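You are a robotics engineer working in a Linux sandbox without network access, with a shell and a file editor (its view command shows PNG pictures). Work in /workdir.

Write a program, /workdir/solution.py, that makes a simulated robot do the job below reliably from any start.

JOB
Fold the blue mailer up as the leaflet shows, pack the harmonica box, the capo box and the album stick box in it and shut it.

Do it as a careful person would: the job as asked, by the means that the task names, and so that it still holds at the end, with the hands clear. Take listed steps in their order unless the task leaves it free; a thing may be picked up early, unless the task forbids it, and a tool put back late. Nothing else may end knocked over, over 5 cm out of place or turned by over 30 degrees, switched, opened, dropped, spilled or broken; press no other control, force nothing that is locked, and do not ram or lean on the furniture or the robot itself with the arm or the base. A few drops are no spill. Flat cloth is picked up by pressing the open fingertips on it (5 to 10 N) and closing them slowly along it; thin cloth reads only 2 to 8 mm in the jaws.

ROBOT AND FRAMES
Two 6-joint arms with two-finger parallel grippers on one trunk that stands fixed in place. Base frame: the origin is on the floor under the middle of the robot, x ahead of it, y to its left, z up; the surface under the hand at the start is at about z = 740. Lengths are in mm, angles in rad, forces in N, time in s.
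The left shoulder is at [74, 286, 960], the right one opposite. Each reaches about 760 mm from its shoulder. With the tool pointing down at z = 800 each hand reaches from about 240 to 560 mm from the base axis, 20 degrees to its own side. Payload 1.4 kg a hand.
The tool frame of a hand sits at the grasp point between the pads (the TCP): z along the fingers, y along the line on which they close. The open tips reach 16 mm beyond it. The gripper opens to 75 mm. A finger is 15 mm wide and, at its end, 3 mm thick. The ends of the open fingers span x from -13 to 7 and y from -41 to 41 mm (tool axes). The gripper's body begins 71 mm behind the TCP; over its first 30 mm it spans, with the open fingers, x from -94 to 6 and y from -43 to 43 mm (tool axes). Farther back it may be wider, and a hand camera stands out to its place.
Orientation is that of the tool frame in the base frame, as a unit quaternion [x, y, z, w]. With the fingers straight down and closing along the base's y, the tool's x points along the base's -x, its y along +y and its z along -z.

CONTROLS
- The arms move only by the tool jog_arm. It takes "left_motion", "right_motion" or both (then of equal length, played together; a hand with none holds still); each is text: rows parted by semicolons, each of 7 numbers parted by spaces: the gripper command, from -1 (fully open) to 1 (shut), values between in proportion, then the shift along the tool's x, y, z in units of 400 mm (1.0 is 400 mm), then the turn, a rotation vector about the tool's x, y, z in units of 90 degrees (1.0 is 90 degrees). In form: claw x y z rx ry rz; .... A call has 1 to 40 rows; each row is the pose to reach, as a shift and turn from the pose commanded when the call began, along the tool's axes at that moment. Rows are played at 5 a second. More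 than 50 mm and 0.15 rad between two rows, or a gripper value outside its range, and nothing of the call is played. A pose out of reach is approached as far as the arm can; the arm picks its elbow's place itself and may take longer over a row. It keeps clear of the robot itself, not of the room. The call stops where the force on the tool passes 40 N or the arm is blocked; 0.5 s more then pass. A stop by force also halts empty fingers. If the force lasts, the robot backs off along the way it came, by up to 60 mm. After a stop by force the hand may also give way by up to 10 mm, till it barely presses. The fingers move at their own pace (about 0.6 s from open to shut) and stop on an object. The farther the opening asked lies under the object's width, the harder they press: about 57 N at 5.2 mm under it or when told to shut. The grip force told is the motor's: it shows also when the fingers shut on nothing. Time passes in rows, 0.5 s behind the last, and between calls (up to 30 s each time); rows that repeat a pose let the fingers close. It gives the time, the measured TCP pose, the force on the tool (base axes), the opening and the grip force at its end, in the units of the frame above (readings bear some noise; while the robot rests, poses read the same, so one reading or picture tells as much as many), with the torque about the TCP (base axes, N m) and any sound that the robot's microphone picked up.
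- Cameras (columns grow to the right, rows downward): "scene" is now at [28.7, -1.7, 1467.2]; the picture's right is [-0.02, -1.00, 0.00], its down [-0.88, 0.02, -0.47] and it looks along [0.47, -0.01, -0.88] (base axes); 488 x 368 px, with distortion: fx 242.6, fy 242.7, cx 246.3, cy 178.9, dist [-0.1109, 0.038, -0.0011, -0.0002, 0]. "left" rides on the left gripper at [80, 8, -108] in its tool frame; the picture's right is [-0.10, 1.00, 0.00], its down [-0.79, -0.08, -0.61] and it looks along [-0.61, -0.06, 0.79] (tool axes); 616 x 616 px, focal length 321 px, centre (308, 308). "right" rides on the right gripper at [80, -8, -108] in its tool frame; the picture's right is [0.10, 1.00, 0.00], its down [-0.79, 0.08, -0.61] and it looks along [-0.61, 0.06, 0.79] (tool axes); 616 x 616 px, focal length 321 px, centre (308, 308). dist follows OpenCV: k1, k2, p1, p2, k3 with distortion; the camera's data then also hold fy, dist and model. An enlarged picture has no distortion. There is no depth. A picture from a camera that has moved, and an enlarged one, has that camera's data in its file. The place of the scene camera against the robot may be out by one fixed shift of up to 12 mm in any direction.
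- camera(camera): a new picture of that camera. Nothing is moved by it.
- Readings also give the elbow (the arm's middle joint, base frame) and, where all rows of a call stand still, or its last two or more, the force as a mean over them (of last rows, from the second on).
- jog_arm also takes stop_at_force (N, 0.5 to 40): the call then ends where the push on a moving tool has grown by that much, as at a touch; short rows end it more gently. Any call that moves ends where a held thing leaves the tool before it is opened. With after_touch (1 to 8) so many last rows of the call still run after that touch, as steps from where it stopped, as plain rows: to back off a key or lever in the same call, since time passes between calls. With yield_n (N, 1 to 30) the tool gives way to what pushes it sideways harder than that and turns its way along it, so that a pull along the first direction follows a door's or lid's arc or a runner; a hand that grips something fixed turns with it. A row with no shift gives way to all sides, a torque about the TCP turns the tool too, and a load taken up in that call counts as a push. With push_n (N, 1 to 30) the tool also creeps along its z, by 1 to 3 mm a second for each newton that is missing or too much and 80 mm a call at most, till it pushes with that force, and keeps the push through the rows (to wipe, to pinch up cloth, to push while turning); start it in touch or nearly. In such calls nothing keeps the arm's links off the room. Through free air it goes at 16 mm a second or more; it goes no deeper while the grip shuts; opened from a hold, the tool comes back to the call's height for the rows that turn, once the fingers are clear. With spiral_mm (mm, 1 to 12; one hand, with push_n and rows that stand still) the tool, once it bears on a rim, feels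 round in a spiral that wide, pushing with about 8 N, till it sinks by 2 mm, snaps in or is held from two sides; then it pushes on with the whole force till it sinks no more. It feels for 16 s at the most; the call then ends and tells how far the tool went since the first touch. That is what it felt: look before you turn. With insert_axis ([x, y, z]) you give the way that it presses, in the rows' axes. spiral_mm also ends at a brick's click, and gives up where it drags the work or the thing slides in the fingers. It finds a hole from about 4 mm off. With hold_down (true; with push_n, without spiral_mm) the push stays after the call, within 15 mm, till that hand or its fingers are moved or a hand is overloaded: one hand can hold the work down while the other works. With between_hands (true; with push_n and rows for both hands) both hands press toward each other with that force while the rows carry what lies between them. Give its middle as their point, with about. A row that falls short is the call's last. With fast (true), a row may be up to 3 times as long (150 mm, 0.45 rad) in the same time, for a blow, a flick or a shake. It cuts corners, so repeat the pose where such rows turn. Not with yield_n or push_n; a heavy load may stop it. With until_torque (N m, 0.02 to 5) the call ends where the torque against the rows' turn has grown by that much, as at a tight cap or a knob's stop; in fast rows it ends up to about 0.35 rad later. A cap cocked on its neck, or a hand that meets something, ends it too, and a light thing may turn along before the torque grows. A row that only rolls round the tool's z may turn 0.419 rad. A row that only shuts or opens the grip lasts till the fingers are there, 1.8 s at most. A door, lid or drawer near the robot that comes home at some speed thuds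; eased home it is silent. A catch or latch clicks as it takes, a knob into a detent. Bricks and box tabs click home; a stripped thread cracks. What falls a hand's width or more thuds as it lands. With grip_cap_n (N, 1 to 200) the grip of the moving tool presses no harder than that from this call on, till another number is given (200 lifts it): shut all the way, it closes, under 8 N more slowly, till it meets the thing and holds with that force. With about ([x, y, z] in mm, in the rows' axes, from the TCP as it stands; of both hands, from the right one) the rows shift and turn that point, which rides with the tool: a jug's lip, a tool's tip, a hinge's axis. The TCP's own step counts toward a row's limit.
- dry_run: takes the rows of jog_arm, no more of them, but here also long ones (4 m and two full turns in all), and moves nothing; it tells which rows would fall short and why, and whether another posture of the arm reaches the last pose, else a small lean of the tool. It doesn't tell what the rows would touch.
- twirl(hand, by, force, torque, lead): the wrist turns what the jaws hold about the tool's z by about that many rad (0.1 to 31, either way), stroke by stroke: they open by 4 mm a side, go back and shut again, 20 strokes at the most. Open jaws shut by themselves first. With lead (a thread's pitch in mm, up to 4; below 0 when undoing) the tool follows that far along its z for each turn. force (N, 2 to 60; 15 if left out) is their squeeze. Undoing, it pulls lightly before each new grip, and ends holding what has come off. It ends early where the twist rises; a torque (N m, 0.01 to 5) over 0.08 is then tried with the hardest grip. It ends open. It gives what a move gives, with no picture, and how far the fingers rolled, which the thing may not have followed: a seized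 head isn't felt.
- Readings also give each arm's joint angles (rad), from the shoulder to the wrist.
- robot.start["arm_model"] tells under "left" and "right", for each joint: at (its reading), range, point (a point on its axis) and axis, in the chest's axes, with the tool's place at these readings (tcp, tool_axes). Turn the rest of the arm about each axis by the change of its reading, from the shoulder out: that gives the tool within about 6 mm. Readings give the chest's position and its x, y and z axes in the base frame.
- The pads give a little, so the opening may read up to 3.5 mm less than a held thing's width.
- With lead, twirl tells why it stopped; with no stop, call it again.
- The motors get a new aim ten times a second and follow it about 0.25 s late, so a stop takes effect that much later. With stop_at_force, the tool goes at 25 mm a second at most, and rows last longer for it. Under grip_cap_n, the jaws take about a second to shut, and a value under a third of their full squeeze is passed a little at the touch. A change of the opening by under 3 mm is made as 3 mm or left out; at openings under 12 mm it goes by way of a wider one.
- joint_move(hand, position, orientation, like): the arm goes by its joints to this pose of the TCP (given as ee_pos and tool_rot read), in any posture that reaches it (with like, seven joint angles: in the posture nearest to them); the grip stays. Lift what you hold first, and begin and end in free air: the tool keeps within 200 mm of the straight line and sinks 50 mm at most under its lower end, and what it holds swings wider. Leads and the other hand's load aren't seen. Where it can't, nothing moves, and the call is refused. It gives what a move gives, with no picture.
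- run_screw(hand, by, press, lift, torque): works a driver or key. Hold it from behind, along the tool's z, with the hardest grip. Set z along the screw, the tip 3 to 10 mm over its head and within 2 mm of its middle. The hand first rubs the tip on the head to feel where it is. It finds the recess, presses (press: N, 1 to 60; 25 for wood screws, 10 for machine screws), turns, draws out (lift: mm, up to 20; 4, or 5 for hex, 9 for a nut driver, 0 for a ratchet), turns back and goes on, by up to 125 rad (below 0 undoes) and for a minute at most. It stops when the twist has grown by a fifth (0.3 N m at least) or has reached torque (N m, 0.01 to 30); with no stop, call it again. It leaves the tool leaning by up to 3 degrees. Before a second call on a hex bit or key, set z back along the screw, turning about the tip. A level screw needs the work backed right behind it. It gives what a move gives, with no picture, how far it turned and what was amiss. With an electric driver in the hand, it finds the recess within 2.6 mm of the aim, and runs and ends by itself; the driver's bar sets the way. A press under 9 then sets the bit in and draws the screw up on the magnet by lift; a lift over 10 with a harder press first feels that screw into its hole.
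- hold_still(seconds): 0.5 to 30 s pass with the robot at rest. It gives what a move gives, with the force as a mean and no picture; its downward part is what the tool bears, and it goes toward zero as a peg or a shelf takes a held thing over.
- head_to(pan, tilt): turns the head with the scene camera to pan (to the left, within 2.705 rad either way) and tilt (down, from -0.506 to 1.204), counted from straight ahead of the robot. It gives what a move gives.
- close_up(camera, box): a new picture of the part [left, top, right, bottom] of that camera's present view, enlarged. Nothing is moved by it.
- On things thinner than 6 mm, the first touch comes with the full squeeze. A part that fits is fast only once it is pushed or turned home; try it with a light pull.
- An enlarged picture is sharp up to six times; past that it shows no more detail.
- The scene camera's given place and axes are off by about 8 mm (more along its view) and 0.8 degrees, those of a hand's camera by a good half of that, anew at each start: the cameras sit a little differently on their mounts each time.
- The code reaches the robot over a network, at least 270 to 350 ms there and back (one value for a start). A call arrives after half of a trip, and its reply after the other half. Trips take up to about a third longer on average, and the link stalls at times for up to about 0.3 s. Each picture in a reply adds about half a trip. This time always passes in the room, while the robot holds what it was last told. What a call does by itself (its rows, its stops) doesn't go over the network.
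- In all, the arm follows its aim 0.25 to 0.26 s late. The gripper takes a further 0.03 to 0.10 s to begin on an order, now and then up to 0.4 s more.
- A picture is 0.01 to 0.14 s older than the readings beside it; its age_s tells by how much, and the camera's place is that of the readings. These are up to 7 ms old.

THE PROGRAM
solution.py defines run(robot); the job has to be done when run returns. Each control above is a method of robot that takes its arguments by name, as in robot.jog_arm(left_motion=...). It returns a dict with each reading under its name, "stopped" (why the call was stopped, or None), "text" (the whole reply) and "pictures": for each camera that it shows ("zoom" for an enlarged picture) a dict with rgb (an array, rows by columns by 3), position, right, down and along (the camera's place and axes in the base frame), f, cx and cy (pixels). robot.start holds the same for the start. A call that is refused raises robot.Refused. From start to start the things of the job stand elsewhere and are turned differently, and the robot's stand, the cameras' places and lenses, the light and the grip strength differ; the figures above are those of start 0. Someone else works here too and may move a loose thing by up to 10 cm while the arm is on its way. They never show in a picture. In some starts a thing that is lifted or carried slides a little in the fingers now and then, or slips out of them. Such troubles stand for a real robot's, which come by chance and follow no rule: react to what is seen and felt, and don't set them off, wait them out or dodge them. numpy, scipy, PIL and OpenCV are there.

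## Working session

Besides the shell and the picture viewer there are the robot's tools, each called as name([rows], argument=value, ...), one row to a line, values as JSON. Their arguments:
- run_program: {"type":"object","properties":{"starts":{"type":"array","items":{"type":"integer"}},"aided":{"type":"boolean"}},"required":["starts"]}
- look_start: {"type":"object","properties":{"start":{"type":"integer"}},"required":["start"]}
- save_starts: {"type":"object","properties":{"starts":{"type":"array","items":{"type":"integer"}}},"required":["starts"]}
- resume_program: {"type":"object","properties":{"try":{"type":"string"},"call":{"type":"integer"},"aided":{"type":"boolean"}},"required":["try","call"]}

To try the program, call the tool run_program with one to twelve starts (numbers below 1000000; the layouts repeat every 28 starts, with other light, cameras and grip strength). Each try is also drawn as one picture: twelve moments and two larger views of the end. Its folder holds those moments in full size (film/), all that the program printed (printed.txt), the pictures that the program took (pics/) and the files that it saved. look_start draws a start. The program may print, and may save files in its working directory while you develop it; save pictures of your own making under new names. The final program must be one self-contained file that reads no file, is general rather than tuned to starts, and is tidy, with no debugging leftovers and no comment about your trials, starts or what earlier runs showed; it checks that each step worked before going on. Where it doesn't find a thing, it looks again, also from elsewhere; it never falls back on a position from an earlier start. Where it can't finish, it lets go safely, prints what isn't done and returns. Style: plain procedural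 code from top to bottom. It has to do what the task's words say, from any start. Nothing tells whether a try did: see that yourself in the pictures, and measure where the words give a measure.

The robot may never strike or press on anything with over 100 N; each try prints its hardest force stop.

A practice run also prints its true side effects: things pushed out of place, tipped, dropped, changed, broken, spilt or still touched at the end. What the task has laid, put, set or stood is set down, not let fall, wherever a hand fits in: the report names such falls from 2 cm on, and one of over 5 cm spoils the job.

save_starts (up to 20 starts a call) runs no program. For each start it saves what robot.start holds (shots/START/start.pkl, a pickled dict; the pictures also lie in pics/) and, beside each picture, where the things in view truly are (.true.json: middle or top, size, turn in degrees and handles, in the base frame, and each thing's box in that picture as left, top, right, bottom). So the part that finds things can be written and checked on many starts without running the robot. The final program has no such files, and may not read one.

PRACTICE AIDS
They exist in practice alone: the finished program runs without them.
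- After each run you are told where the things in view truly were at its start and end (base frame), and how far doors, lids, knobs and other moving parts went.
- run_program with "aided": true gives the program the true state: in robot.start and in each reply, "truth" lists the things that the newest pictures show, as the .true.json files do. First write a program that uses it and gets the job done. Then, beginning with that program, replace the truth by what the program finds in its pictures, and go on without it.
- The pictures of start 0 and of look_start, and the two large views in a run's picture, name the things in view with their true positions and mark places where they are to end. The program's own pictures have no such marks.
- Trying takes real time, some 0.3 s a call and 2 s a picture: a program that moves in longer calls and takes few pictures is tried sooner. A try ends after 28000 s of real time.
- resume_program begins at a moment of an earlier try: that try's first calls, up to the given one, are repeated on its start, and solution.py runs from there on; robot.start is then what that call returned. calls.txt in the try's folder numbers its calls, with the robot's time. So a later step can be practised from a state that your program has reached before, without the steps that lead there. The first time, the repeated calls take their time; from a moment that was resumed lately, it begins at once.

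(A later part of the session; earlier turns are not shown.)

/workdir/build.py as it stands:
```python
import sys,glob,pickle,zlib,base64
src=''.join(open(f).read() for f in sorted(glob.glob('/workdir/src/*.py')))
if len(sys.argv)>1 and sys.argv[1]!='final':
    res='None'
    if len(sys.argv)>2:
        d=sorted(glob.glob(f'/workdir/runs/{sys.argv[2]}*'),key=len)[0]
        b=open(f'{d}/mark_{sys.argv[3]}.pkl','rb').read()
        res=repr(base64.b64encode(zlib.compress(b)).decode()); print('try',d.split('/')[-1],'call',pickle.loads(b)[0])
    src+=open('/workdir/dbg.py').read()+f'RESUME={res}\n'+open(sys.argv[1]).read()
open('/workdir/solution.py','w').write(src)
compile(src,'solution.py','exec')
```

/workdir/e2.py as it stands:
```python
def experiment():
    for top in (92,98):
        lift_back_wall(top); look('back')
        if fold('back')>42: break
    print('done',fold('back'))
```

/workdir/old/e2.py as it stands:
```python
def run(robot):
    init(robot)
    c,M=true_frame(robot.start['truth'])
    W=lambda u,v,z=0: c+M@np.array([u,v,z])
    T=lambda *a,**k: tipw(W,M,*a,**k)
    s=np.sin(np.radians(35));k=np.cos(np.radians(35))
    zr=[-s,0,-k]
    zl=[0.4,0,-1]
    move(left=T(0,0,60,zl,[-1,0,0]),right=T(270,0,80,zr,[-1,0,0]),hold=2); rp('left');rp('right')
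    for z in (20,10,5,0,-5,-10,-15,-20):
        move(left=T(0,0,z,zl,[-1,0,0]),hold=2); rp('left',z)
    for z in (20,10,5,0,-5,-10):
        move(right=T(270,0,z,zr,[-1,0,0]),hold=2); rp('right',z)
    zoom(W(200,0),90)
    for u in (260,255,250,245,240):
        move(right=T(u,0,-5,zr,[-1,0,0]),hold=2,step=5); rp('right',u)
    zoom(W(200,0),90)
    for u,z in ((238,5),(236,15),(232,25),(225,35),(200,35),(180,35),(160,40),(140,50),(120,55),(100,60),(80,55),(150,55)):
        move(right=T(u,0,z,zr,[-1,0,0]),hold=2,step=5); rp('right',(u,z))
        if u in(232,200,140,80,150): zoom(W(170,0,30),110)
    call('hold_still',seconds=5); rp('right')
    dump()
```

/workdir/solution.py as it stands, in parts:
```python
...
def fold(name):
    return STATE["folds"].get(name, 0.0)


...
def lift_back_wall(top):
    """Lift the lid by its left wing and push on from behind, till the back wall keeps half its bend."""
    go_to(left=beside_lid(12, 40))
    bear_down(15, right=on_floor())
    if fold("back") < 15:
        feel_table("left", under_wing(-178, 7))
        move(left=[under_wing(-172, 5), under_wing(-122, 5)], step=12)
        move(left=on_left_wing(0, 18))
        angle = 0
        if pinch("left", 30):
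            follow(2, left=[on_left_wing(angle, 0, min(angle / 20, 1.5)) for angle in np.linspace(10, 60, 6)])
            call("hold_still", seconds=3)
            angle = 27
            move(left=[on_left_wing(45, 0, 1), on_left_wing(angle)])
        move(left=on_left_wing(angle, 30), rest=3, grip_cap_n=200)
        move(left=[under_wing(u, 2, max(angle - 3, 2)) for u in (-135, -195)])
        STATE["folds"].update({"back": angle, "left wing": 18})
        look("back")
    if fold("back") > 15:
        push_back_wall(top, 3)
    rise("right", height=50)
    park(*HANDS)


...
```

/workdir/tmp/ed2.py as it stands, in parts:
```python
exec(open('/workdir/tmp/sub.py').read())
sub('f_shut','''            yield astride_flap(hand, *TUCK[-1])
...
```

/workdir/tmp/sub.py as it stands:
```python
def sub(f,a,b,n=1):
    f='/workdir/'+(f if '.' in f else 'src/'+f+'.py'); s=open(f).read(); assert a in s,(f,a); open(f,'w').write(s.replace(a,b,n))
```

resume_program(try="077_start178", call=132, aided=true)

```text
start 178: the program ran to its end; ended at 423 s after 44 calls; force stops 0; side effects: none; picture: runs/078_start178/film.png
truly, at the start (base frame, mm): blue mailer middle [314.0, 137.0, 741.0], turned -107.0 degrees; harmonica box middle [407.0, -192.0, 756.0], turned -64.0 degrees; blue mailer inside top [318.0, 136.0, 743.0], turned -107.0 degrees; capo box middle [343.0, -224.0, 756.0], turned -64.0 degrees; album stick box middle [278.0, -256.0, 756.0], turned -64.0 degrees; blue mailer right outer wall middle [273.0, 3.0, 741.0], turned to -0.0 degrees (shut 90.0, open 0.0); order board middle [343.0, -224.0, 744.0], turned -64.0 degrees; blue mailer right wall top middle [261.0, -35.0, 741.0], turned to 0.0 degrees (shut 90.0, open 0.0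); blue mailer right front ear middle [187.0, 44.0, 741.0], turned to -0.0 degrees (shut 90.0, open 0.0); blue mailer right inner wall middle [250.0, -72.0, 741.0], turned to 0.0 degrees (shut 90.0, open 0.0); blue mailer right back ear middle [367.0, -11.0, 741.0], turned to 0.0 degrees (shut 90.0, open 0.0); blue mailer front wall middle [223.0, 165.0, 741.0], turned to 0.0 degrees (shut 90.0, open 0.0); blue mailer back wall middle [406.0, 109.0, 741.0], turned to -0.0 degrees (shut 90.0, open 0.0); blue mailer right lid wing middle [460.0, -33.0, 741.0], turned to 0.0 degrees (shut 90.0, open 0.0); blue mailer lid middle [495.0, 81.0, 741.0], turned to -0.0 degrees (shut 90.0, open 0.0); blue mailer left front ear middle [262.0, 286.0, 741.0], turned to -0.0 degrees (shut 90.0, open 0.0)
truly, at the end (base frame, mm): blue mailer middle [365.0, 244.0, 741.0], turned -77.0 degrees; harmonica box middle [407.0, -192.0, 756.0], turned -64.0 degrees; blue mailer inside top [369.0, 245.0, 743.0], turned -77.0 degrees; capo box middle [343.0, -224.0, 756.0], turned -64.0 degrees; album stick box middle [278.0, -256.0, 756.0], turned -64.0 degrees; blue mailer left inner wall middle [317.0, 456.0, 751.0], turned to 16.7 degrees (shut 90.0, open 0.0); blue mailer left wall top middle [325.0, 419.0, 742.0], turned to -1.1 degrees (shut 90.0, open 0.0); blue mailer left lid wing middle [475.0, 389.0, 845.0], turned to 24.7 degrees (shut 90.0, open 0.0); blue mailer left outer wall middle [334.0, 381.0, 742.0], turned to 0.1 degrees (shut 90.0, open 0.0); blue mailer left back ear middle [418.0, 386.0, 767.0], turned to 0.1 degrees (shut 90.0, open 0.0); blue mailer left front ear middle [246.0, 347.0, 750.0], turned to 0.0 degrees (shut 90.0, open 0.0); purple mini plug middle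 [442.0, 657.0, 754.0], turned 90.0 degrees; red mini plug middle [442.0, 689.0, 754.0], turned 90.0 degrees; blue mailer lid middle [509.0, 276.0, 837.0], turned to 0.8 degrees (shut 90.0, open 0.0); green mini plug middle [442.0, 721.0, 754.0], turned 90.0 degrees; blue mailer tuck flap middle [568.0, 290.0, 904.0], turned to 0.1 degrees (shut 90.0, open 0.0)
truly, parts that move: blue mailer right outer wall turns from 90 (shut) to 0 (open) degrees: -0 at the start, -0.6 to 0.7 on the way, 0.1 at the end; blue mailer right wall top turns from 90 (shut) to 0 (open) degrees: 0 at the start, -3.4 to 1.3 on the way, -1.3 at the end; blue mailer right front ear turns from 90 (shut) to 0 (open) degrees: -0 at the start, -0 to -0 on the way, 0 at the end; blue mailer right inner wall turns from 90 (shut) to 0 (open) degrees: 0 at the start, 0 to 48.7 on the way, 16.2 at the end; blue mailer right back ear turns from 90 (shut) to 0 (open) degrees: 0 at the start, 0 to 0 on the way, 0 at the end; blue mailer front wall turns from 90 (shut) to 0 (open) degrees: 0 at the start, 0 to 43.8 on the way, 14.1 at the end; blue mailer back wall turns from 90 (shut) to 0 (open) degrees: -0 at the start, -0.1 to 96 on the way, 46.9 at the end; blue mailer right lid wing turns from 90 (shut) to 0 (open) degrees: 0 at the start, -0.4 to 0.1 on the way, -0.4 at the end
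done 46.23679526014913
```

```bash
cd /workdir; d=$(ls -d runs/078*); grep -v 'r tip' $d/out.txt | cut -c1-150 | sed 's/ff \[[^]]*\]//'; python3 build.py e2.py 077_start178 retry
```

```text
[133] == lift_back_wall 92 t=334
[143] look q=0.0 (338,231,20) err [-1.9  0.7 -0.1] front=14-2 lid=-0+0 li=17+0 lw=10+2 ri=16-5 back=0+0
[144]     l tip [-165  200   40] lack [ 1 -1 -1]  op 54 bw=0 fw=14 l=-0 llw=10
[146] feel left -0.9
[151]     l tip [-114  193   33] lack [0 1 6]  op 2 bw=7 fw=14 l=2 llw=30 | off [0 2 0] tilt 0
[152]     l tip [-116  185   54] lack [2 1 7]  op 2 bw=14 fw=14 l=4 llw=30
[153]     l tip [-117  173   76] lack [3 1 6]  op 2 bw=24 fw=14 l=5 llw=30 | off [-1  1  1] tilt 1
[154]     l tip [-116  158   96] lack [2 0 5]  op 2 bw=33 fw=14 l=6 llw=30 | off [-1  0  1] tilt 1
[155]     l tip [-117  140  112] lack [3 0 5]  op 2 bw=43 fw=14 l=6 llw=30 | off [-2 -1  1] tilt 1
[156]     l tip [-117  119  124] lack [3 0 5]  op 2 bw=54 fw=14 l=6 llw=30 | off [-2 -1  2] tilt 0
[161] look q=0.1 (339,232,19) err [-3.1  0.9  0. ] front=14-2 back=24-0 lid=1+2 li=17-0 lw=16+7 ri=16-5
[163] look q=0.1 (343,232,16) err [-2.9 -0.2  0. ] front=14-2 back=21+2 lid=-0-1 li=17+0 lw=35-10 ri=16-5
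[164]     l tip [-85 184  42] lack [3 1 8]  op 0 bw=33 fw=14 l=-0 llw=40 | off [ 3  7 -4] tilt 0
[165]     l tip [-81 170  72] lack [-1  2  3]  op 0 bw=40 fw=14 l=1 llw=51 | off [ 3  7 -4] tilt 0
[166]     l tip [-83 154  95] lack [1 1 2]  op 0 bw=49 fw=14 l=3 llw=50 | off [ 3  7 -4] tilt 0
[167]     l tip [-85 134 114] lack [ 3 -2  1]  op 0 bw=60 fw=14 l=4 llw=44 | off [ 3  7 -4] tilt 0
[168]     l tip [-80 111 131] lack [ 5 -4 -3]  op 0 bw=74 fw=14 l=6 llw=28 | off [ 3  7 -4] tilt 0
[169]     l tip [-66  80 140] lack [-1  0 -5]  op 0 bw=86 fw=14 l=6 llw=25 | off [ 3  6 -3] tilt 0
[170]     l tip [-62  55 136] lack [-1  4  1]  op 0 bw=96 fw=14 l=6 llw=25 | off [ 3  6 -3] tilt 0
[171]     l tip [-62  55 136] lack [-1  4  1]  op 0 bw=96 fw=14 l=6 llw=25 | off [ 3  6 -3] tilt 0
[175]   end lift_back_wall    bw=47 fw=14 liw=17 llw=25 | o tilt 0
[176] look q=0.0 (350,232,13) err [-0.4  0.9 -0.1] front=14-5 back=47-1 lid=1-0 li=17-1 lw=25-11 ri=16-8
try 077_start178 call 237
```

resume_program(try="077_start178", call=237, aided=true)

```text
start 178: the program ran to its end; ended at 649 s after 44 calls; force stops 0; side effects: none; picture: runs/079_start178/film.png
truly, at the start (base frame, mm): blue mailer middle [314.0, 137.0, 741.0], turned -107.0 degrees; harmonica box middle [407.0, -192.0, 756.0], turned -64.0 degrees; blue mailer inside top [318.0, 136.0, 743.0], turned -107.0 degrees; capo box middle [343.0, -224.0, 756.0], turned -64.0 degrees; album stick box middle [278.0, -256.0, 756.0], turned -64.0 degrees; blue mailer right outer wall middle [273.0, 3.0, 741.0], turned to -0.0 degrees (shut 90.0, open 0.0); order board middle [343.0, -224.0, 744.0], turned -64.0 degrees; blue mailer right wall top middle [261.0, -35.0, 741.0], turned to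 0.0 degrees (shut 90.0, open 0.0); blue mailer right front ear middle [187.0, 44.0, 741.0], turned to -0.0 degrees (shut 90.0, open 0.0); blue mailer right inner wall middle [250.0, -72.0, 741.0], turned to 0.0 degrees (shut 90.0, open 0.0); blue mailer right back ear middle [367.0, -11.0, 741.0], turned to 0.0 degrees (shut 90.0, open 0.0); blue mailer front wall middle [223.0, 165.0, 741.0], turned to 0.0 degrees (shut 90.0, open 0.0); blue mailer back wall middle [406.0, 109.0, 741.0], turned to -0.0 degrees (shut 90.0, open 0.0); blue mailer right lid wing middle [460.0, -33.0, 741.0], turned to 0.0 degrees (shut 90.0, open 0.0); blue mailer lid middle [495.0, 81.0, 741.0], turned to -0.0 degrees (shut 90.0, open 0.0); blue mailer left front ear middle [262.0, 286.0, 741.0], turned to -0.0 degrees (shut 90.0, open 0.0)
truly, at the end (base frame, mm): blue mailer middle [377.0, 240.0, 741.0], turned -70.0 degrees; harmonica box middle [407.0, -192.0, 756.0], turned -64.0 degrees; blue mailer inside top [381.0, 241.0, 743.0], turned -70.0 degrees; capo box middle [343.0, -224.0, 756.0], turned -64.0 degrees; album stick box middle [278.0, -256.0, 756.0], turned -64.0 degrees; blue mailer left inner wall middle [302.0, 444.0, 751.0], turned to 16.9 degrees (shut 90.0, open 0.0); blue mailer left lid wing middle [465.0, 392.0, 849.0], turned to 41.2 degrees (shut 90.0, open 0.0); blue mailer left wall top middle [315.0, 409.0, 742.0], turned to -1.0 degrees (shut 90.0, open 0.0); blue mailer left back ear middle [411.0, 387.0, 767.0], turned to 0.0 degrees (shut 90.0, open 0.0); blue mailer left outer wall middle [329.0, 371.0, 742.0], turned to 0.1 degrees (shut 90.0, open 0.0); blue mailer left front ear middle [246.0, 326.0, 750.0], turned to -0.0 degrees (shut 90.0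, open 0.0); purple mini plug middle [442.0, 657.0, 754.0], turned 90.0 degrees; red mini plug middle [442.0, 689.0, 754.0], turned 90.0 degrees; blue mailer lid middle [516.0, 292.0, 837.0], turned to 0.8 degrees (shut 90.0, open 0.0); blue mailer tuck flap middle [573.0, 313.0, 903.0], turned to 0.9 degrees (shut 90.0, open 0.0); green mini plug middle [442.0, 721.0, 754.0], turned 90.0 degrees
truly, parts that move: blue mailer right outer wall turns from 90 (shut) to 0 (open) degrees: -0 at the start, -0 to 1.2 on the way, 0.1 at the end; blue mailer right wall top turns from 90 (shut) to 0 (open) degrees: 0 at the start, -1.6 to 0.9 on the way, 0.7 at the end; blue mailer right front ear turns from 90 (shut) to 0 (open) degrees: -0 at the start, -0 to -0 on the way, -0 at the end; blue mailer right inner wall turns from 90 (shut) to 0 (open) degrees: 0 at the start, 0 to 16.8 on the way, 16.8 at the end; blue mailer right back ear turns from 90 (shut) to 0 (open) degrees: 0 at the start, 0 to 0 on the way, 0 at the end; blue mailer front wall turns from 90 (shut) to 0 (open) degrees: 0 at the start, 0 to 14.7 on the way, 14.7 at the end; blue mailer back wall turns from 90 (shut) to 0 (open) degrees: -0 at the start, -0 to 95 on the way, 46.4 at the end; blue mailer right lid wing turns from 90 (shut) to 0 (open) degrees: 0 at the start, 0 to 0 on the way, 0 at the end
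done 44.513577476791106
```

```bash
cd /workdir; d=$(ls -d runs/079*); grep -v 'r tip' $d/out.txt | cut -c1-150 | sed 's/ff \[[^]]*\]//'
```

```text
[238] == lift_back_wall 92 t=558
[248] look q=0.1 (355,228,23) err [-2.   0.5 -0.3] front=15+2 lid=-0+1 li=17+1 lw=41+3 ri=17+2 back=11+0
[249]     l tip [-166  200   38] lack [ 2 -1  1]  op 54 bw=11 fw=15 l=-0 llw=41
[251] feel left -1.3
[256]     l tip [-113  185   63] lack [-1  0  1]  op 2 bw=21 fw=15 l=0 llw=30
[257]     l tip [-113  175   79] lack [-1  0  1]  op 2 bw=28 fw=15 l=2 llw=30
[258]     l tip [-114  163   95] lack [0 0 1]  op 2 bw=36 fw=15 l=2 llw=30
[259]     l tip [-115  150  107] lack [1 0 2]  op 2 bw=42 fw=15 l=2 llw=30
[260]     l tip [-115  134  119] lack [1 0 1]  op 2 bw=50 fw=15 l=3 llw=30
[261]     l tip [-115  120  128] lack [ 1 -2  1]  op 2 bw=57 fw=15 l=3 llw=30
[266] look q=0.2 (356,228,23) err [-2.3  0.9 -0.6] front=15-3 back=17+0 lid=1+1 li=17+0 lw=33-3 ri=17+2
[268] look q=0.2 (356,228,23) err [-2.1  0.9 -0.5] front=15-3 back=10+1 lid=-1+1 li=17+1 lw=53-23 ri=17+2
[269]     l tip [-84 188  31] lack [2 1 5]  op 0 bw=20 fw=15 l=-1 llw=57 | off [1 2 0] tilt 0
[270]     l tip [-82 177  59] lack [0 3 3]  op 0 bw=33 fw=15 l=0 llw=56 | off [2 4 0] tilt 0
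[271]     l tip [-82 162  82] lack [0 2 5]  op 0 bw=44 fw=15 l=2 llw=53 | off [ 2  5 -1] tilt 0
[272]     l tip [-82 143 101] lack [0 1 5]  op 0 bw=56 fw=15 l=3 llw=49 | off [ 2  5 -1] tilt 0
[273]     l tip [-81 122 117] lack [ 3 -1  5]  op 0 bw=66 fw=15 l=4 llw=42 | off [ 3  5 -1] tilt 0
[274]     l tip [-78  97 129] lack [ 6 -3  3]  op 0 bw=78 fw=15 l=5 llw=41 | off [ 3  5 -2] tilt 0
[275]     l tip [-64  59 132] lack [2 0 5]  op 0 bw=94 fw=15 l=6 llw=41 | off [ 3  5 -2] tilt 0
[276]     l tip [-63  57 133] lack [1 2 4]  op 0 bw=95 fw=15 l=6 llw=41 | off [ 3  5 -2] tilt 0
[280]   end lift_back_wall    liw=17 llw=41 | o tilt 0
[281] look q=0.1 (362,229,21) err [0.  1.2 0.3] front=15-6 back=46-2 lid=1+2 li=17-2 lw=41-11 ri=17-5
```

```bash
cd /workdir && python3 - <<'E'
exec(open('/workdir/tmp/sub.py').read())
sub('d_fold','''    if fold("back") > 15:
        push_back_wall''','''    if fold("back") > 12:
        push_back_wall''')
E
python3 build.py final && cat > tmp/lint.py <<'E'
import ast,builtins,symtable,re
src=open('/workdir/solution.py').read()
st=symtable.symtable(src,'s','exec')
top={s.get_name() for s in st.get_symbols() if s.is_assigned() or s.is_imported() or s.is_namespace()}
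g=set(dir(builtins))|top
def walk(x):
    for s in x.get_symbols():
        if s.is_global() and s.is_referenced() and s.get_name() not in g: print('undefined',x.get_name(),s.get_name())
    for c in x.get_children(): walk(c)
walk(st)
for n in sorted(top):
    if len(re.findall(r'\b'+n+r'\b',src))<2: print('unused',n)
for i,l in enumerate(src.split('\n'),1):
    if len(l)>130: print('long',i,len(l))
    if re.search(r'\b(truth|debug|trial run|start \d|run \d|open\(|pickle|TODO)\b',l): print('word',i,l)
print(len(src.split('\n')),'lines')
E
python3 tmp/lint.py; sed -n 1,30p solution.py; cp solution.py old/final080.py
```

```text
2305 lines
"""Fold the blue mailer, pack the three boxes and shut it.

Lengths are in mm and angles in degrees unless a name says otherwise.  The mailer's
frame has its origin on the table under the middle of the floor panel, u to the
right along its long side, v toward its back wall and z up.
"""
import cv2
import numpy as np
from scipy.ndimage import map_coordinates
from scipy.optimize import least_squares
from scipy.spatial import cKDTree
from scipy.spatial.distance import cdist
from scipy.spatial.transform import Rotation

TABLE = 740.0
PLATE_FRONT, PLATE_TOP = 165.0, 866.0  # the robot's plate under its shoulders
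HANDS = ("left", "right")
SIDE_OF = {"left": -1, "right": 1}
JOINTS = [0, 1, 3, 4, 5, 6]
OPEN = 75.0
TIP = np.array([1.0, 0.0, 16.0])
PALM = np.array([6.0, 0.0, -71.0])
WRIST = np.array([-44.1, 0.0, -166.3])
UP = np.array([0.0, 0.0, 1.0])
STIFFNESS = np.array([80.0, 80.0, 80.0, 12.0, 12.0, 12.0])  # N m per rad
SAG = np.array([0.0, 1.0, 2.1, 7.3, 14.0, 2.0]) / 1000  # rad per N m, beyond the readings
PLAY = np.array([7, 22, 13, 12, 12, 11]) / 1000  # rad by which friction holds each joint back
BACKLASH = np.array([2.9, 1.3, 0.4, 0.3, 0.3, 1.1]) / 1000  # rad
ARRIVED = 22.0  # mm from its goal within which a hand that was stopped has gone far enough
PARKED = np.array([-0.65, 0.15, 1.6, 1.3, 1.57, -0.5])
```

run_program(starts=[196,197,198,202,204,208,210,211,213,214,216,217])

```text
start 196: the program ran to its end; ended at 1913 s after 868 calls; force stops 0; side effects: none; picture: runs/080_start196/film.png
truly, at the start (base frame, mm): blue mailer middle [405.0, 129.0, 741.0], turned -77.0 degrees; harmonica box middle [435.0, -346.0, 756.0], turned 162.0 degrees; blue mailer inside top [409.0, 130.0, 743.0], turned -77.0 degrees; capo box middle [457.0, -277.0, 756.0], turned 162.0 degrees; album stick box middle [479.0, -209.0, 756.0], turned 162.0 degrees; blue mailer front wall middle [312.0, 107.0, 741.0], turned to 0.0 degrees (shut 90.0, open 0.0); blue mailer right front ear middle [342.0, -15.0, 741.0], turned to -0.0 degrees (shut 90.0, open 0.0); order board middle [457.0, -277.0, 744.0], turned 162.0 degrees; blue mailer right inner wall middle [455.0, -84.0, 741.0], turned to 0.0 degrees (shut 90.0, open 0.0); blue mailer right wall top middle [446.0, -46.0, 741.0], turned to 0.0 degrees (shut 90.0, open 0.0); blue mailer right outer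 wall middle [437.0, -7.0, 741.0], turned to -0.0 degrees (shut 90.0, open 0.0); blue mailer left front ear middle [284.0, 231.0, 741.0], turned to -0.0 degrees (shut 90.0, open 0.0); blue mailer left outer wall middle [373.0, 265.0, 741.0], turned to -0.0 degrees (shut 90.0, open 0.0); blue mailer back wall middle [498.0, 151.0, 741.0], turned to -0.0 degrees (shut 90.0, open 0.0); blue mailer right back ear middle [525.0, 28.0, 741.0], turned to 0.0 degrees (shut 90.0, open 0.0); blue mailer left wall top middle [364.0, 304.0, 741.0], turned to 0.0 degrees (shut 90.0, open 0.0)
truly, at the end (base frame, mm): blue mailer middle [425.0, 198.0, 741.0], turned -84.0 degrees; harmonica box middle [461.0, 205.0, 751.0], turned -84.0 degrees; capo box middle [407.0, 234.0, 751.0], turned -85.0 degrees; album stick box middle [417.0, 157.0, 751.0], turned -85.0 degrees; blue mailer left wall top middle [414.0, 297.0, 815.0], turned to 89.8 degrees (shut 90.0, open 0.0); blue mailer left front ear middle [382.0, 294.0, 777.0], turned to 89.5 degrees (shut 90.0, open 0.0); blue mailer left outer wall middle [414.0, 301.0, 778.0], turned to 89.6 degrees (shut 90.0, open 0.0); blue mailer left lid wing middle [417.0, 289.0, 785.0], turned to 91.6 degrees (shut 90.0, open 0.0); blue mailer left inner wall middle [415.0, 293.0, 779.0], turned to 89.6 degrees (shut 90.0, open 0.0); purple mini plug middle [542.0, 607.0, 754.0], turned 90.0 degrees; blue mailer lid middle [425.0, 198.0, 812.0], turned to 91.3 degrees (shut 90.0, open 0.0); order board middle [457.0, -277.0, 744.0], turned 162.0 degrees; blue mailer front wall middle [365.0, 192.0, 778.0], turned to 89.3 degrees (shut 90.0, open 0.0); blue mailer tuck flap middle [368.0, 192.0, 777.0], turned to 88.4 degrees (shut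 90.0, open 0.0); red mini plug middle [542.0, 639.0, 754.0], turned 90.0 degrees; green mini plug middle [542.0, 671.0, 754.0], turned 90.0 degrees
truly, parts that move: blue mailer front wall turns from 90 (shut) to 0 (open) degrees: 0 at the start, 0 to 137.5 on the way, 89.3 at the end; blue mailer right front ear turns from 90 (shut) to 0 (open) degrees: -0 at the start, -5.3 to 148.7 on the way, 89.5 at the end; blue mailer right inner wall turns from 90 (shut) to 0 (open) degrees: 0 at the start, 0 to 134.9 on the way, 91.1 at the end; blue mailer right wall top turns from 90 (shut) to 0 (open) degrees: 0 at the start, -2.1 to 89.8 on the way, 88.3 at the end; blue mailer right outer wall turns from 90 (shut) to 0 (open) degrees: -0 at the start, -0 to 90.4 on the way, 89.6 at the end; blue mailer left front ear turns from 90 (shut) to 0 (open) degrees: -0 at the start, -5.3 to 150.9 on the way, 89.5 at the end; blue mailer left outer wall turns from 90 (shut) to 0 (open) degrees: -0 at the start, -0.1 to 90.4 on the way, 89.6 at the end; blue mailer back wall turns from 90 (shut) to 0 (open) degrees: -0 at the start, -0 to 146.4 on the way, 91 at the end
The mailer is folded, packed and shut.

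start 197: the program ran to its end; ended at 1954 s after 875 calls; force stops 1, the hardest at 40 N; side effects: none; picture: runs/080_start197/film.png
truly, at the start (base frame, mm): blue mailer middle [390.0, 196.0, 741.0], turned -122.0 degrees; harmonica box middle [478.0, -192.0, 756.0], turned -101.0 degrees; blue mailer inside top [394.0, 193.0, 743.0], turned -122.0 degrees; capo box middle [408.0, -178.0, 756.0], turned -101.0 degrees; album stick box middle [337.0, -164.0, 756.0], turned -101.0 degrees; order board middle [408.0, -178.0, 744.0], turned -101.0 degrees; blue mailer right outer wall middle [315.0, 77.0, 741.0], turned to -0.0 degrees (shut 90.0, open 0.0); blue mailer right front ear middle [243.0, 139.0, 741.0], turned to -0.0 degrees (shut 90.0, open 0.0); blue mailer right wall top middle [294.0, 44.0, 741.0], turned to 0.0 degrees (shut 90.0, open 0.0); blue mailer right inner wall middle [273.0, 10.0, 741.0], turned to 0.0 degrees (shut 90.0, open 0.0); blue mailer front wall middle [310.0, 247.0, 741.0], turned to 0.0 degrees (shut 90.0, open 0.0); blue mailer right back ear middle [402.0, 38.0, 741.0], turned to 0.0 degrees (shut 90.0, open 0.0); blue mailer back wall middle [471.0, 144.0, 741.0], turned to -0.0 degrees (shut 90.0, open 0.0); blue mailer right lid wing middle [486.0, -6.0, 741.0], turned to 0.0 degrees (shut 90.0, open 0.0); blue mailer left front ear middle [378.0, 353.0, 741.0], turned to -0.0 degrees (shut 90.0, open 0.0); blue mailer lid middle [550.0, 94.0, 741.0], turned to -0.0 degrees (shut 90.0, open 0.0)
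truly, at the end (base frame, mm): blue mailer middle [400.0, 283.0, 741.0], turned -83.0 degrees; harmonica box middle [436.0, 278.0, 751.0], turned -86.0 degrees; capo box middle [384.0, 317.0, 751.0], turned -83.0 degrees; album stick box middle [396.0, 238.0, 751.0], turned -84.0 degrees; blue mailer left wall top middle [388.0, 382.0, 815.0], turned to 89.2 degrees (shut 90.0, open 0.0); blue mailer left front ear middle [355.0, 378.0, 777.0], turned to 89.5 degrees (shut 90.0, open 0.0); blue mailer left outer wall middle [388.0, 385.0, 778.0], turned to 89.6 degrees (shut 90.0, open 0.0); blue mailer left lid wing middle [391.0, 373.0, 785.0], turned to 91.8 degrees (shut 90.0, open 0.0); blue mailer left inner wall middle [389.0, 378.0, 779.0], turned to 90.3 degrees (shut 90.0, open 0.0); blue mailer left back ear middle [420.0, 386.0, 776.0], turned to 89.5 degrees (shut 90.0, open 0.0); blue mailer lid middle [401.0, 283.0, 812.0], turned to 91.3 degrees (shut 90.0, open 0.0); blue mailer front wall middle [341.0, 275.0, 778.0], turned to 89.3 degrees (shut 90.0, open 0.0); blue mailer tuck flap middle [344.0, 276.0, 777.0], turned to 88.4 degrees (shut 90.0, open 0.0); blue mailer back wall middle [458.0, 290.0, 778.0], turned to 91.0 degrees (shut 90.0, open 0.0); blue mailer right wall top middle [413.0, 183.0, 815.0], turned to 89.8 degrees (shut 90.0, open 0.0); blue mailer right lid wing middle [413.0, 194.0, 785.0], turned to 94.4 degrees (shut 90.0, open 0.0)
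truly, parts that move: blue mailer right outer wall turns from 90 (shut) to 0 (open) degrees: -0 at the start, -0.7 to 90.4 on the way, 89.6 at the end; blue mailer right front ear turns from 90 (shut) to 0 (open) degrees: -0 at the start, -3.1 to 152.6 on the way, 89.5 at the end; blue mailer right wall top turns from 90 (shut) to 0 (open) degrees: 0 at the start, -3.3 to 91.4 on the way, 89.8 at the end; blue mailer right inner wall turns from 90 (shut) to 0 (open) degrees: 0 at the start, 0 to 135 on the way, 89.7 at the end; blue mailer front wall turns from 90 (shut) to 0 (open) degrees: 0 at the start, 0 to 136.1 on the way, 89.3 at the end; blue mailer right back ear turns from 90 (shut) to 0 (open) degrees: 0 at the start, -25.2 to 143.7 on the way, 89.5 at the end; blue mailer back wall turns from 90 (shut) to 0 (open) degrees: -0 at the start, -0.1 to 146.8 on the way, 91 at the end; blue mailer right lid wing turns from 90 (shut) to 0 (open) degrees: 0 at the start, -1.6 to 159 on the way, 94.4 at the end
The mailer is folded, packed and shut.

start 198: the program ran to its end; ended at 1964 s after 880 calls; force stops 0; side effects: none; picture: runs/080_start198/film.png
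truly, at the start (base frame, mm): blue mailer middle [400.0, 104.0, 741.0], turned -115.0 degrees; harmonica box middle [371.0, -268.0, 756.0], turned 99.0 degrees; blue mailer inside top [403.0, 103.0, 743.0], turned -115.0 degrees; capo box middle [442.0, -257.0, 756.0], turned 99.0 degrees; album stick box middle [513.0, -246.0, 756.0], turned 99.0 degrees; blue mailer front wall middle [313.0, 145.0, 741.0], turned to 0.0 degrees (shut 90.0, open 0.0); blue mailer right front ear middle [261.0, 30.0, 741.0], turned to -0.0 degrees (shut 90.0, open 0.0); blue mailer right outer wall middle [341.0, -23.0, 741.0], turned to -0.0 degrees (shut 90.0, open 0.0); blue mailer left front ear middle [368.0, 259.0, 741.0], turned to -0.0 degrees (shut 90.0, open 0.0); blue mailer right wall top middle [324.0, -59.0, 741.0], turned to 0.0 degrees (shut 90.0, open 0.0); order board middle [442.0, -257.0, 744.0], turned 99.0 degrees; blue mailer back wall middle [486.0, 64.0, 741.0], turned to -0.0 degrees (shut 90.0, open 0.0); blue mailer right inner wall middle [307.0, -94.0, 741.0], turned to 0.0 degrees (shut 90.0, open 0.0); blue mailer left outer wall middle [459.0, 231.0, 741.0], turned to -0.0 degrees (shut 90.0, open 0.0); blue mailer right back ear middle [432.0, -50.0, 741.0], turned to 0.0 degrees (shut 90.0, open 0.0); blue mailer left wall top middle [476.0, 267.0, 741.0], turned to 0.0 degrees (shut 90.0, open 0.0)
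truly, at the end (base frame, mm): blue mailer middle [459.0, 180.0, 741.0], turned -84.0 degrees; harmonica box middle [493.0, 183.0, 751.0], turned -84.0 degrees; capo box middle [438.0, 215.0, 751.0], turned -83.0 degrees; album stick box middle [450.0, 135.0, 751.0], turned -84.0 degrees; blue mailer left wall top middle [448.0, 279.0, 815.0], turned to 89.4 degrees (shut 90.0, open 0.0); blue mailer left front ear middle [416.0, 276.0, 777.0], turned to 89.5 degrees (shut 90.0, open 0.0); blue mailer left outer wall middle [448.0, 283.0, 778.0], turned to 89.6 degrees (shut 90.0, open 0.0); blue mailer left inner wall middle [449.0, 276.0, 779.0], turned to 90.0 degrees (shut 90.0, open 0.0); blue mailer left lid wing middle [451.0, 270.0, 785.0], turned to 92.2 degrees (shut 90.0, open 0.0); purple mini plug middle [542.0, 607.0, 754.0], turned 90.0 degrees; red mini plug middle [542.0, 639.0, 754.0], turned 90.0 degrees; order board middle [442.0, -257.0, 744.0], turned 99.0 degrees; blue mailer front wall middle [400.0, 174.0, 778.0], turned to 89.3 degrees (shut 90.0, open 0.0); blue mailer lid middle [459.0, 180.0, 812.0], turned to 91.3 degrees (shut 90.0, open 0.0); green mini plug middle [542.0, 671.0, 754.0], turned 90.0 degrees; blue mailer tuck flap middle [403.0, 174.0, 777.0], turned to 88.4 degrees (shut 90.0, open 0.0)
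truly, parts that move: blue mailer front wall turns from 90 (shut) to 0 (open) degrees: 0 at the start, 0 to 138.3 on the way, 89.3 at the end; blue mailer right front ear turns from 90 (shut) to 0 (open) degrees: -0 at the start, -6.8 to 149.9 on the way, 89.5 at the end; blue mailer right outer wall turns from 90 (shut) to 0 (open) degrees: -0 at the start, -0 to 90.4 on the way, 89.6 at the end; blue mailer left front ear turns from 90 (shut) to 0 (open) degrees: -0 at the start, -6.8 to 151.9 on the way, 89.5 at the end; blue mailer right wall top turns from 90 (shut) to 0 (open) degrees: 0 at the start, -2.4 to 90.8 on the way, 90.3 at the end; blue mailer back wall turns from 90 (shut) to 0 (open) degrees: -0 at the start, -0.1 to 145.7 on the way, 91 at the end; blue mailer right inner wall turns from 90 (shut) to 0 (open) degrees: 0 at the start, 0 to 134.2 on the way, 89.2 at the end; blue mailer left outer wall turns from 90 (shut) to 0 (open) degrees: -0 at the start, -0.1 to 90.4 on the way, 89.6 at the end
The mailer is folded, packed and shut.

start 202: the program ran to its end; ended at 1816 s after 844 calls; force stops 0; side effects: none; picture: runs/080_start202/film.png
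truly, at the start (base frame, mm): blue mailer middle [363.0, 214.0, 741.0], turned -98.0 degrees; harmonica box middle [430.0, -303.0, 756.0], turned -135.0 degrees; blue mailer inside top [367.0, 213.0, 743.0], turned -98.0 degrees; capo box middle [379.0, -252.0, 756.0], turned -135.0 degrees; album stick box middle [328.0, -201.0, 756.0], turned -135.0 degrees; blue mailer right outer wall middle [344.0, 75.0, 741.0], turned to -0.0 degrees (shut 90.0, open 0.0); blue mailer back wall middle [457.0, 201.0, 741.0], turned to -0.0 degrees (shut 90.0, open 0.0); blue mailer front wall middle [268.0, 226.0, 741.0], turned to 0.0 degrees (shut 90.0, open 0.0); blue mailer right back ear middle [439.0, 76.0, 741.0], turned to 0.0 degrees (shut 90.0, open 0.0); blue mailer right front ear middle [253.0, 101.0, 741.0], turned to -0.0 degrees (shut 90.0, open 0.0); blue mailer right wall top middle [339.0, 36.0, 741.0], turned to 0.0 degrees (shut 90.0, open 0.0); blue mailer right inner wall middle [334.0, -3.0, 741.0], turned to 0.0 degrees (shut 90.0, open 0.0); blue mailer left outer wall middle [381.0, 353.0, 741.0], turned to -0.0 degrees (shut 90.0, open 0.0); blue mailer lid middle [550.0, 189.0, 741.0], turned to -0.0 degrees (shut 90.0, open 0.0); order board middle [379.0, -252.0, 744.0], turned -135.0 degrees; blue mailer left back ear middle [473.0, 327.0, 741.0], turned to 0.0 degrees (shut 90.0, open 0.0)
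truly, at the end (base frame, mm): blue mailer middle [429.0, 226.0, 741.0], turned -88.0 degrees; harmonica box middle [465.0, 224.0, 751.0], turned -88.0 degrees; blue mailer inside top [433.0, 226.0, 743.0], turned -88.0 degrees; capo box middle [414.0, 264.0, 751.0], turned -88.0 degrees; album stick box middle [419.0, 183.0, 751.0], turned -88.0 degrees; blue mailer left wall top middle [426.0, 326.0, 814.0], turned to 90.5 degrees (shut 90.0, open 0.0); blue mailer left front ear middle [393.0, 325.0, 777.0], turned to 89.5 degrees (shut 90.0, open 0.0); blue mailer left outer wall middle [425.0, 330.0, 778.0], turned to 89.6 degrees (shut 90.0, open 0.0); blue mailer left lid wing middle [427.0, 317.0, 785.0], turned to 92.5 degrees (shut 90.0, open 0.0); blue mailer left inner wall middle [426.0, 322.0, 778.0], turned to 89.0 degrees (shut 90.0, open 0.0); blue mailer lid middle [429.0, 226.0, 812.0], turned to 91.3 degrees (shut 90.0, open 0.0); blue mailer front wall middle [370.0, 224.0, 778.0], turned to 89.3 degrees (shut 90.0, open 0.0); blue mailer tuck flap middle [373.0, 224.0, 777.0], turned to 88.4 degrees (shut 90.0, open 0.0); purple mini plug middle [492.0, 657.0, 754.0], turned 90.0 degrees; order board middle [379.0, -252.0, 744.0], turned -135.0 degrees; red mini plug middle [492.0, 689.0, 754.0], turned 90.0 degrees
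truly, parts that move: blue mailer right outer wall turns from 90 (shut) to 0 (open) degrees: -0 at the start, -0 to 90.4 on the way, 89.6 at the end; blue mailer back wall turns from 90 (shut) to 0 (open) degrees: -0 at the start, -0 to 146.4 on the way, 91 at the end; blue mailer front wall turns from 90 (shut) to 0 (open) degrees: 0 at the start, 0 to 136.8 on the way, 89.3 at the end; blue mailer right back ear turns from 90 (shut) to 0 (open) degrees: 0 at the start, -24 to 142.3 on the way, 89.5 at the end; blue mailer right front ear turns from 90 (shut) to 0 (open) degrees: -0 at the start, -4.2 to 149.3 on the way, 89.5 at the end; blue mailer right wall top turns from 90 (shut) to 0 (open) degrees: 0 at the start, -2.7 to 91.1 on the way, 89.9 at the end; blue mailer right inner wall turns from 90 (shut) to 0 (open) degrees: 0 at the start, 0 to 133.4 on the way, 89.5 at the end; blue mailer left outer wall turns from 90 (shut) to 0 (open) degrees: -0 at the start, -0.4 to 90.4 on the way, 89.6 at the end
The mailer is folded, packed and shut.

start 204: the program ran to its end; ended at 1880 s after 883 calls; force stops 0; side effects: none; picture: runs/080_start204/film.png
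truly, at the start (base frame, mm): blue mailer middle [409.0, 126.0, 741.0], turned -106.0 degrees; harmonica box middle [342.0, -329.0, 756.0], turned 116.0 degrees; blue mailer inside top [413.0, 125.0, 743.0], turned -106.0 degrees; capo box middle [407.0, -298.0, 756.0], turned 116.0 degrees; album stick box middle [472.0, -267.0, 756.0], turned 116.0 degrees; blue mailer right front ear middle [283.0, 31.0, 741.0], turned to -0.0 degrees (shut 90.0, open 0.0); blue mailer right outer wall middle [370.0, -8.0, 741.0], turned to -0.0 degrees (shut 90.0, open 0.0); order board middle [407.0, -298.0, 744.0], turned 116.0 degrees; blue mailer right wall top middle [359.0, -47.0, 741.0], turned to 0.0 degrees (shut 90.0, open 0.0); blue mailer front wall middle [317.0, 153.0, 741.0], turned to 0.0 degrees (shut 90.0, open 0.0); blue mailer right inner wall middle [348.0, -84.0, 741.0], turned to 0.0 degrees (shut 90.0, open 0.0); blue mailer right back ear middle [464.0, -22.0, 741.0], turned to 0.0 degrees (shut 90.0, open 0.0); blue mailer back wall middle [501.0, 99.0, 741.0], turned to -0.0 degrees (shut 90.0, open 0.0); blue mailer left front ear middle [354.0, 274.0, 741.0], turned to -0.0 degrees (shut 90.0, open 0.0); blue mailer left outer wall middle [448.0, 260.0, 741.0], turned to -0.0 degrees (shut 90.0, open 0.0); blue mailer right lid wing middle [557.0, -41.0, 741.0], turned to 0.0 degrees (shut 90.0, open 0.0)
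truly, at the end (base frame, mm): blue mailer middle [423.0, 214.0, 741.0], turned -84.0 degrees; harmonica box middle [458.0, 214.0, 751.0], turned -85.0 degrees; capo box middle [403.0, 256.0, 751.0], turned -85.0 degrees; album stick box middle [417.0, 173.0, 751.0], turned -84.0 degrees; blue mailer left wall top middle [412.0, 314.0, 815.0], turned to 89.4 degrees (shut 90.0, open 0.0); blue mailer left front ear middle [380.0, 310.0, 777.0], turned to 89.5 degrees (shut 90.0, open 0.0); blue mailer left outer wall middle [412.0, 317.0, 778.0], turned to 89.6 degrees (shut 90.0, open 0.0); blue mailer left lid wing middle [415.0, 304.0, 785.0], turned to 93.2 degrees (shut 90.0, open 0.0); blue mailer left inner wall middle [413.0, 310.0, 779.0], turned to 90.1 degrees (shut 90.0, open 0.0); order board middle [407.0, -298.0, 744.0], turned 116.0 degrees; blue mailer lid middle [423.0, 214.0, 812.0], turned to 91.3 degrees (shut 90.0, open 0.0); blue mailer front wall middle [364.0, 208.0, 778.0], turned to 89.3 degrees (shut 90.0, open 0.0); blue mailer tuck flap middle [367.0, 208.0, 777.0], turned to 88.4 degrees (shut 90.0, open 0.0); purple mini plug middle [542.0, 607.0, 754.0], turned 90.0 degrees; red mini plug middle [542.0, 639.0, 754.0], turned 90.0 degrees; green mini plug middle [542.0, 671.0, 754.0], turned 90.0 degrees
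truly, parts that move: blue mailer right front ear turns from 90 (shut) to 0 (open) degrees: -0 at the start, -6.1 to 149.5 on the way, 89.5 at the end; blue mailer right outer wall turns from 90 (shut) to 0 (open) degrees: -0 at the start, -0.1 to 90.4 on the way, 89.6 at the end; blue mailer right wall top turns from 90 (shut) to 0 (open) degrees: 0 at the start, -1.9 to 90.6 on the way, 89.4 at the end; blue mailer front wall turns from 90 (shut) to 0 (open) degrees: 0 at the start, 0 to 138 on the way, 89.3 at the end; blue mailer right inner wall turns from 90 (shut) to 0 (open) degrees: 0 at the start, 0 to 136.5 on the way, 90 at the end; blue mailer right back ear turns from 90 (shut) to 0 (open) degrees: 0 at the start, -24.7 to 140.5 on the way, 89.5 at the end; blue mailer back wall turns from 90 (shut) to 0 (open) degrees: -0 at the start, -0.1 to 146.7 on the way, 91 at the end; blue mailer left front ear turns from 90 (shut) to 0 (open) degrees: -0 at the start, -6.1 to 154.9 on the way, 89.5 at the end
The mailer is folded, packed and shut.

start 208: the program ran to its end; ended at 1882 s after 858 calls; force stops 0; side effects: none; picture: runs/080_start208/film.png
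truly, at the start (base frame, mm): blue mailer middle [332.0, 58.0, 741.0], turned -111.0 degrees; harmonica box middle [238.0, -261.0, 756.0], turned 61.0 degrees; blue mailer inside top [335.0, 56.0, 743.0], turned -111.0 degrees; capo box middle [300.0, -296.0, 756.0], turned 61.0 degrees; album stick box middle [363.0, -331.0, 756.0], turned 61.0 degrees; blue mailer right outer wall middle [282.0, -73.0, 741.0], turned to -0.0 degrees (shut 90.0, open 0.0); blue mailer right front ear middle [199.0, -27.0, 741.0], turned to -0.0 degrees (shut 90.0, open 0.0); blue mailer right wall top middle [268.0, -110.0, 741.0], turned to 0.0 degrees (shut 90.0, open 0.0); blue mailer front wall middle [243.0, 92.0, 741.0], turned to 0.0 degrees (shut 90.0, open 0.0); blue mailer right back ear middle [375.0, -94.0, 741.0], turned to 0.0 degrees (shut 90.0, open 0.0); blue mailer right inner wall middle [254.0, -147.0, 741.0], turned to 0.0 degrees (shut 90.0, open 0.0); blue mailer back wall middle [421.0, 24.0, 741.0], turned to -0.0 degrees (shut 90.0, open 0.0); order board middle [300.0, -296.0, 744.0], turned 61.0 degrees; blue mailer left front ear middle [289.0, 209.0, 741.0], turned to -0.0 degrees (shut 90.0, open 0.0); blue mailer right lid wing middle [466.0, -121.0, 741.0], turned to 0.0 degrees (shut 90.0, open 0.0); blue mailer left outer wall middle [381.0, 189.0, 741.0], turned to -0.0 degrees (shut 90.0, open 0.0)
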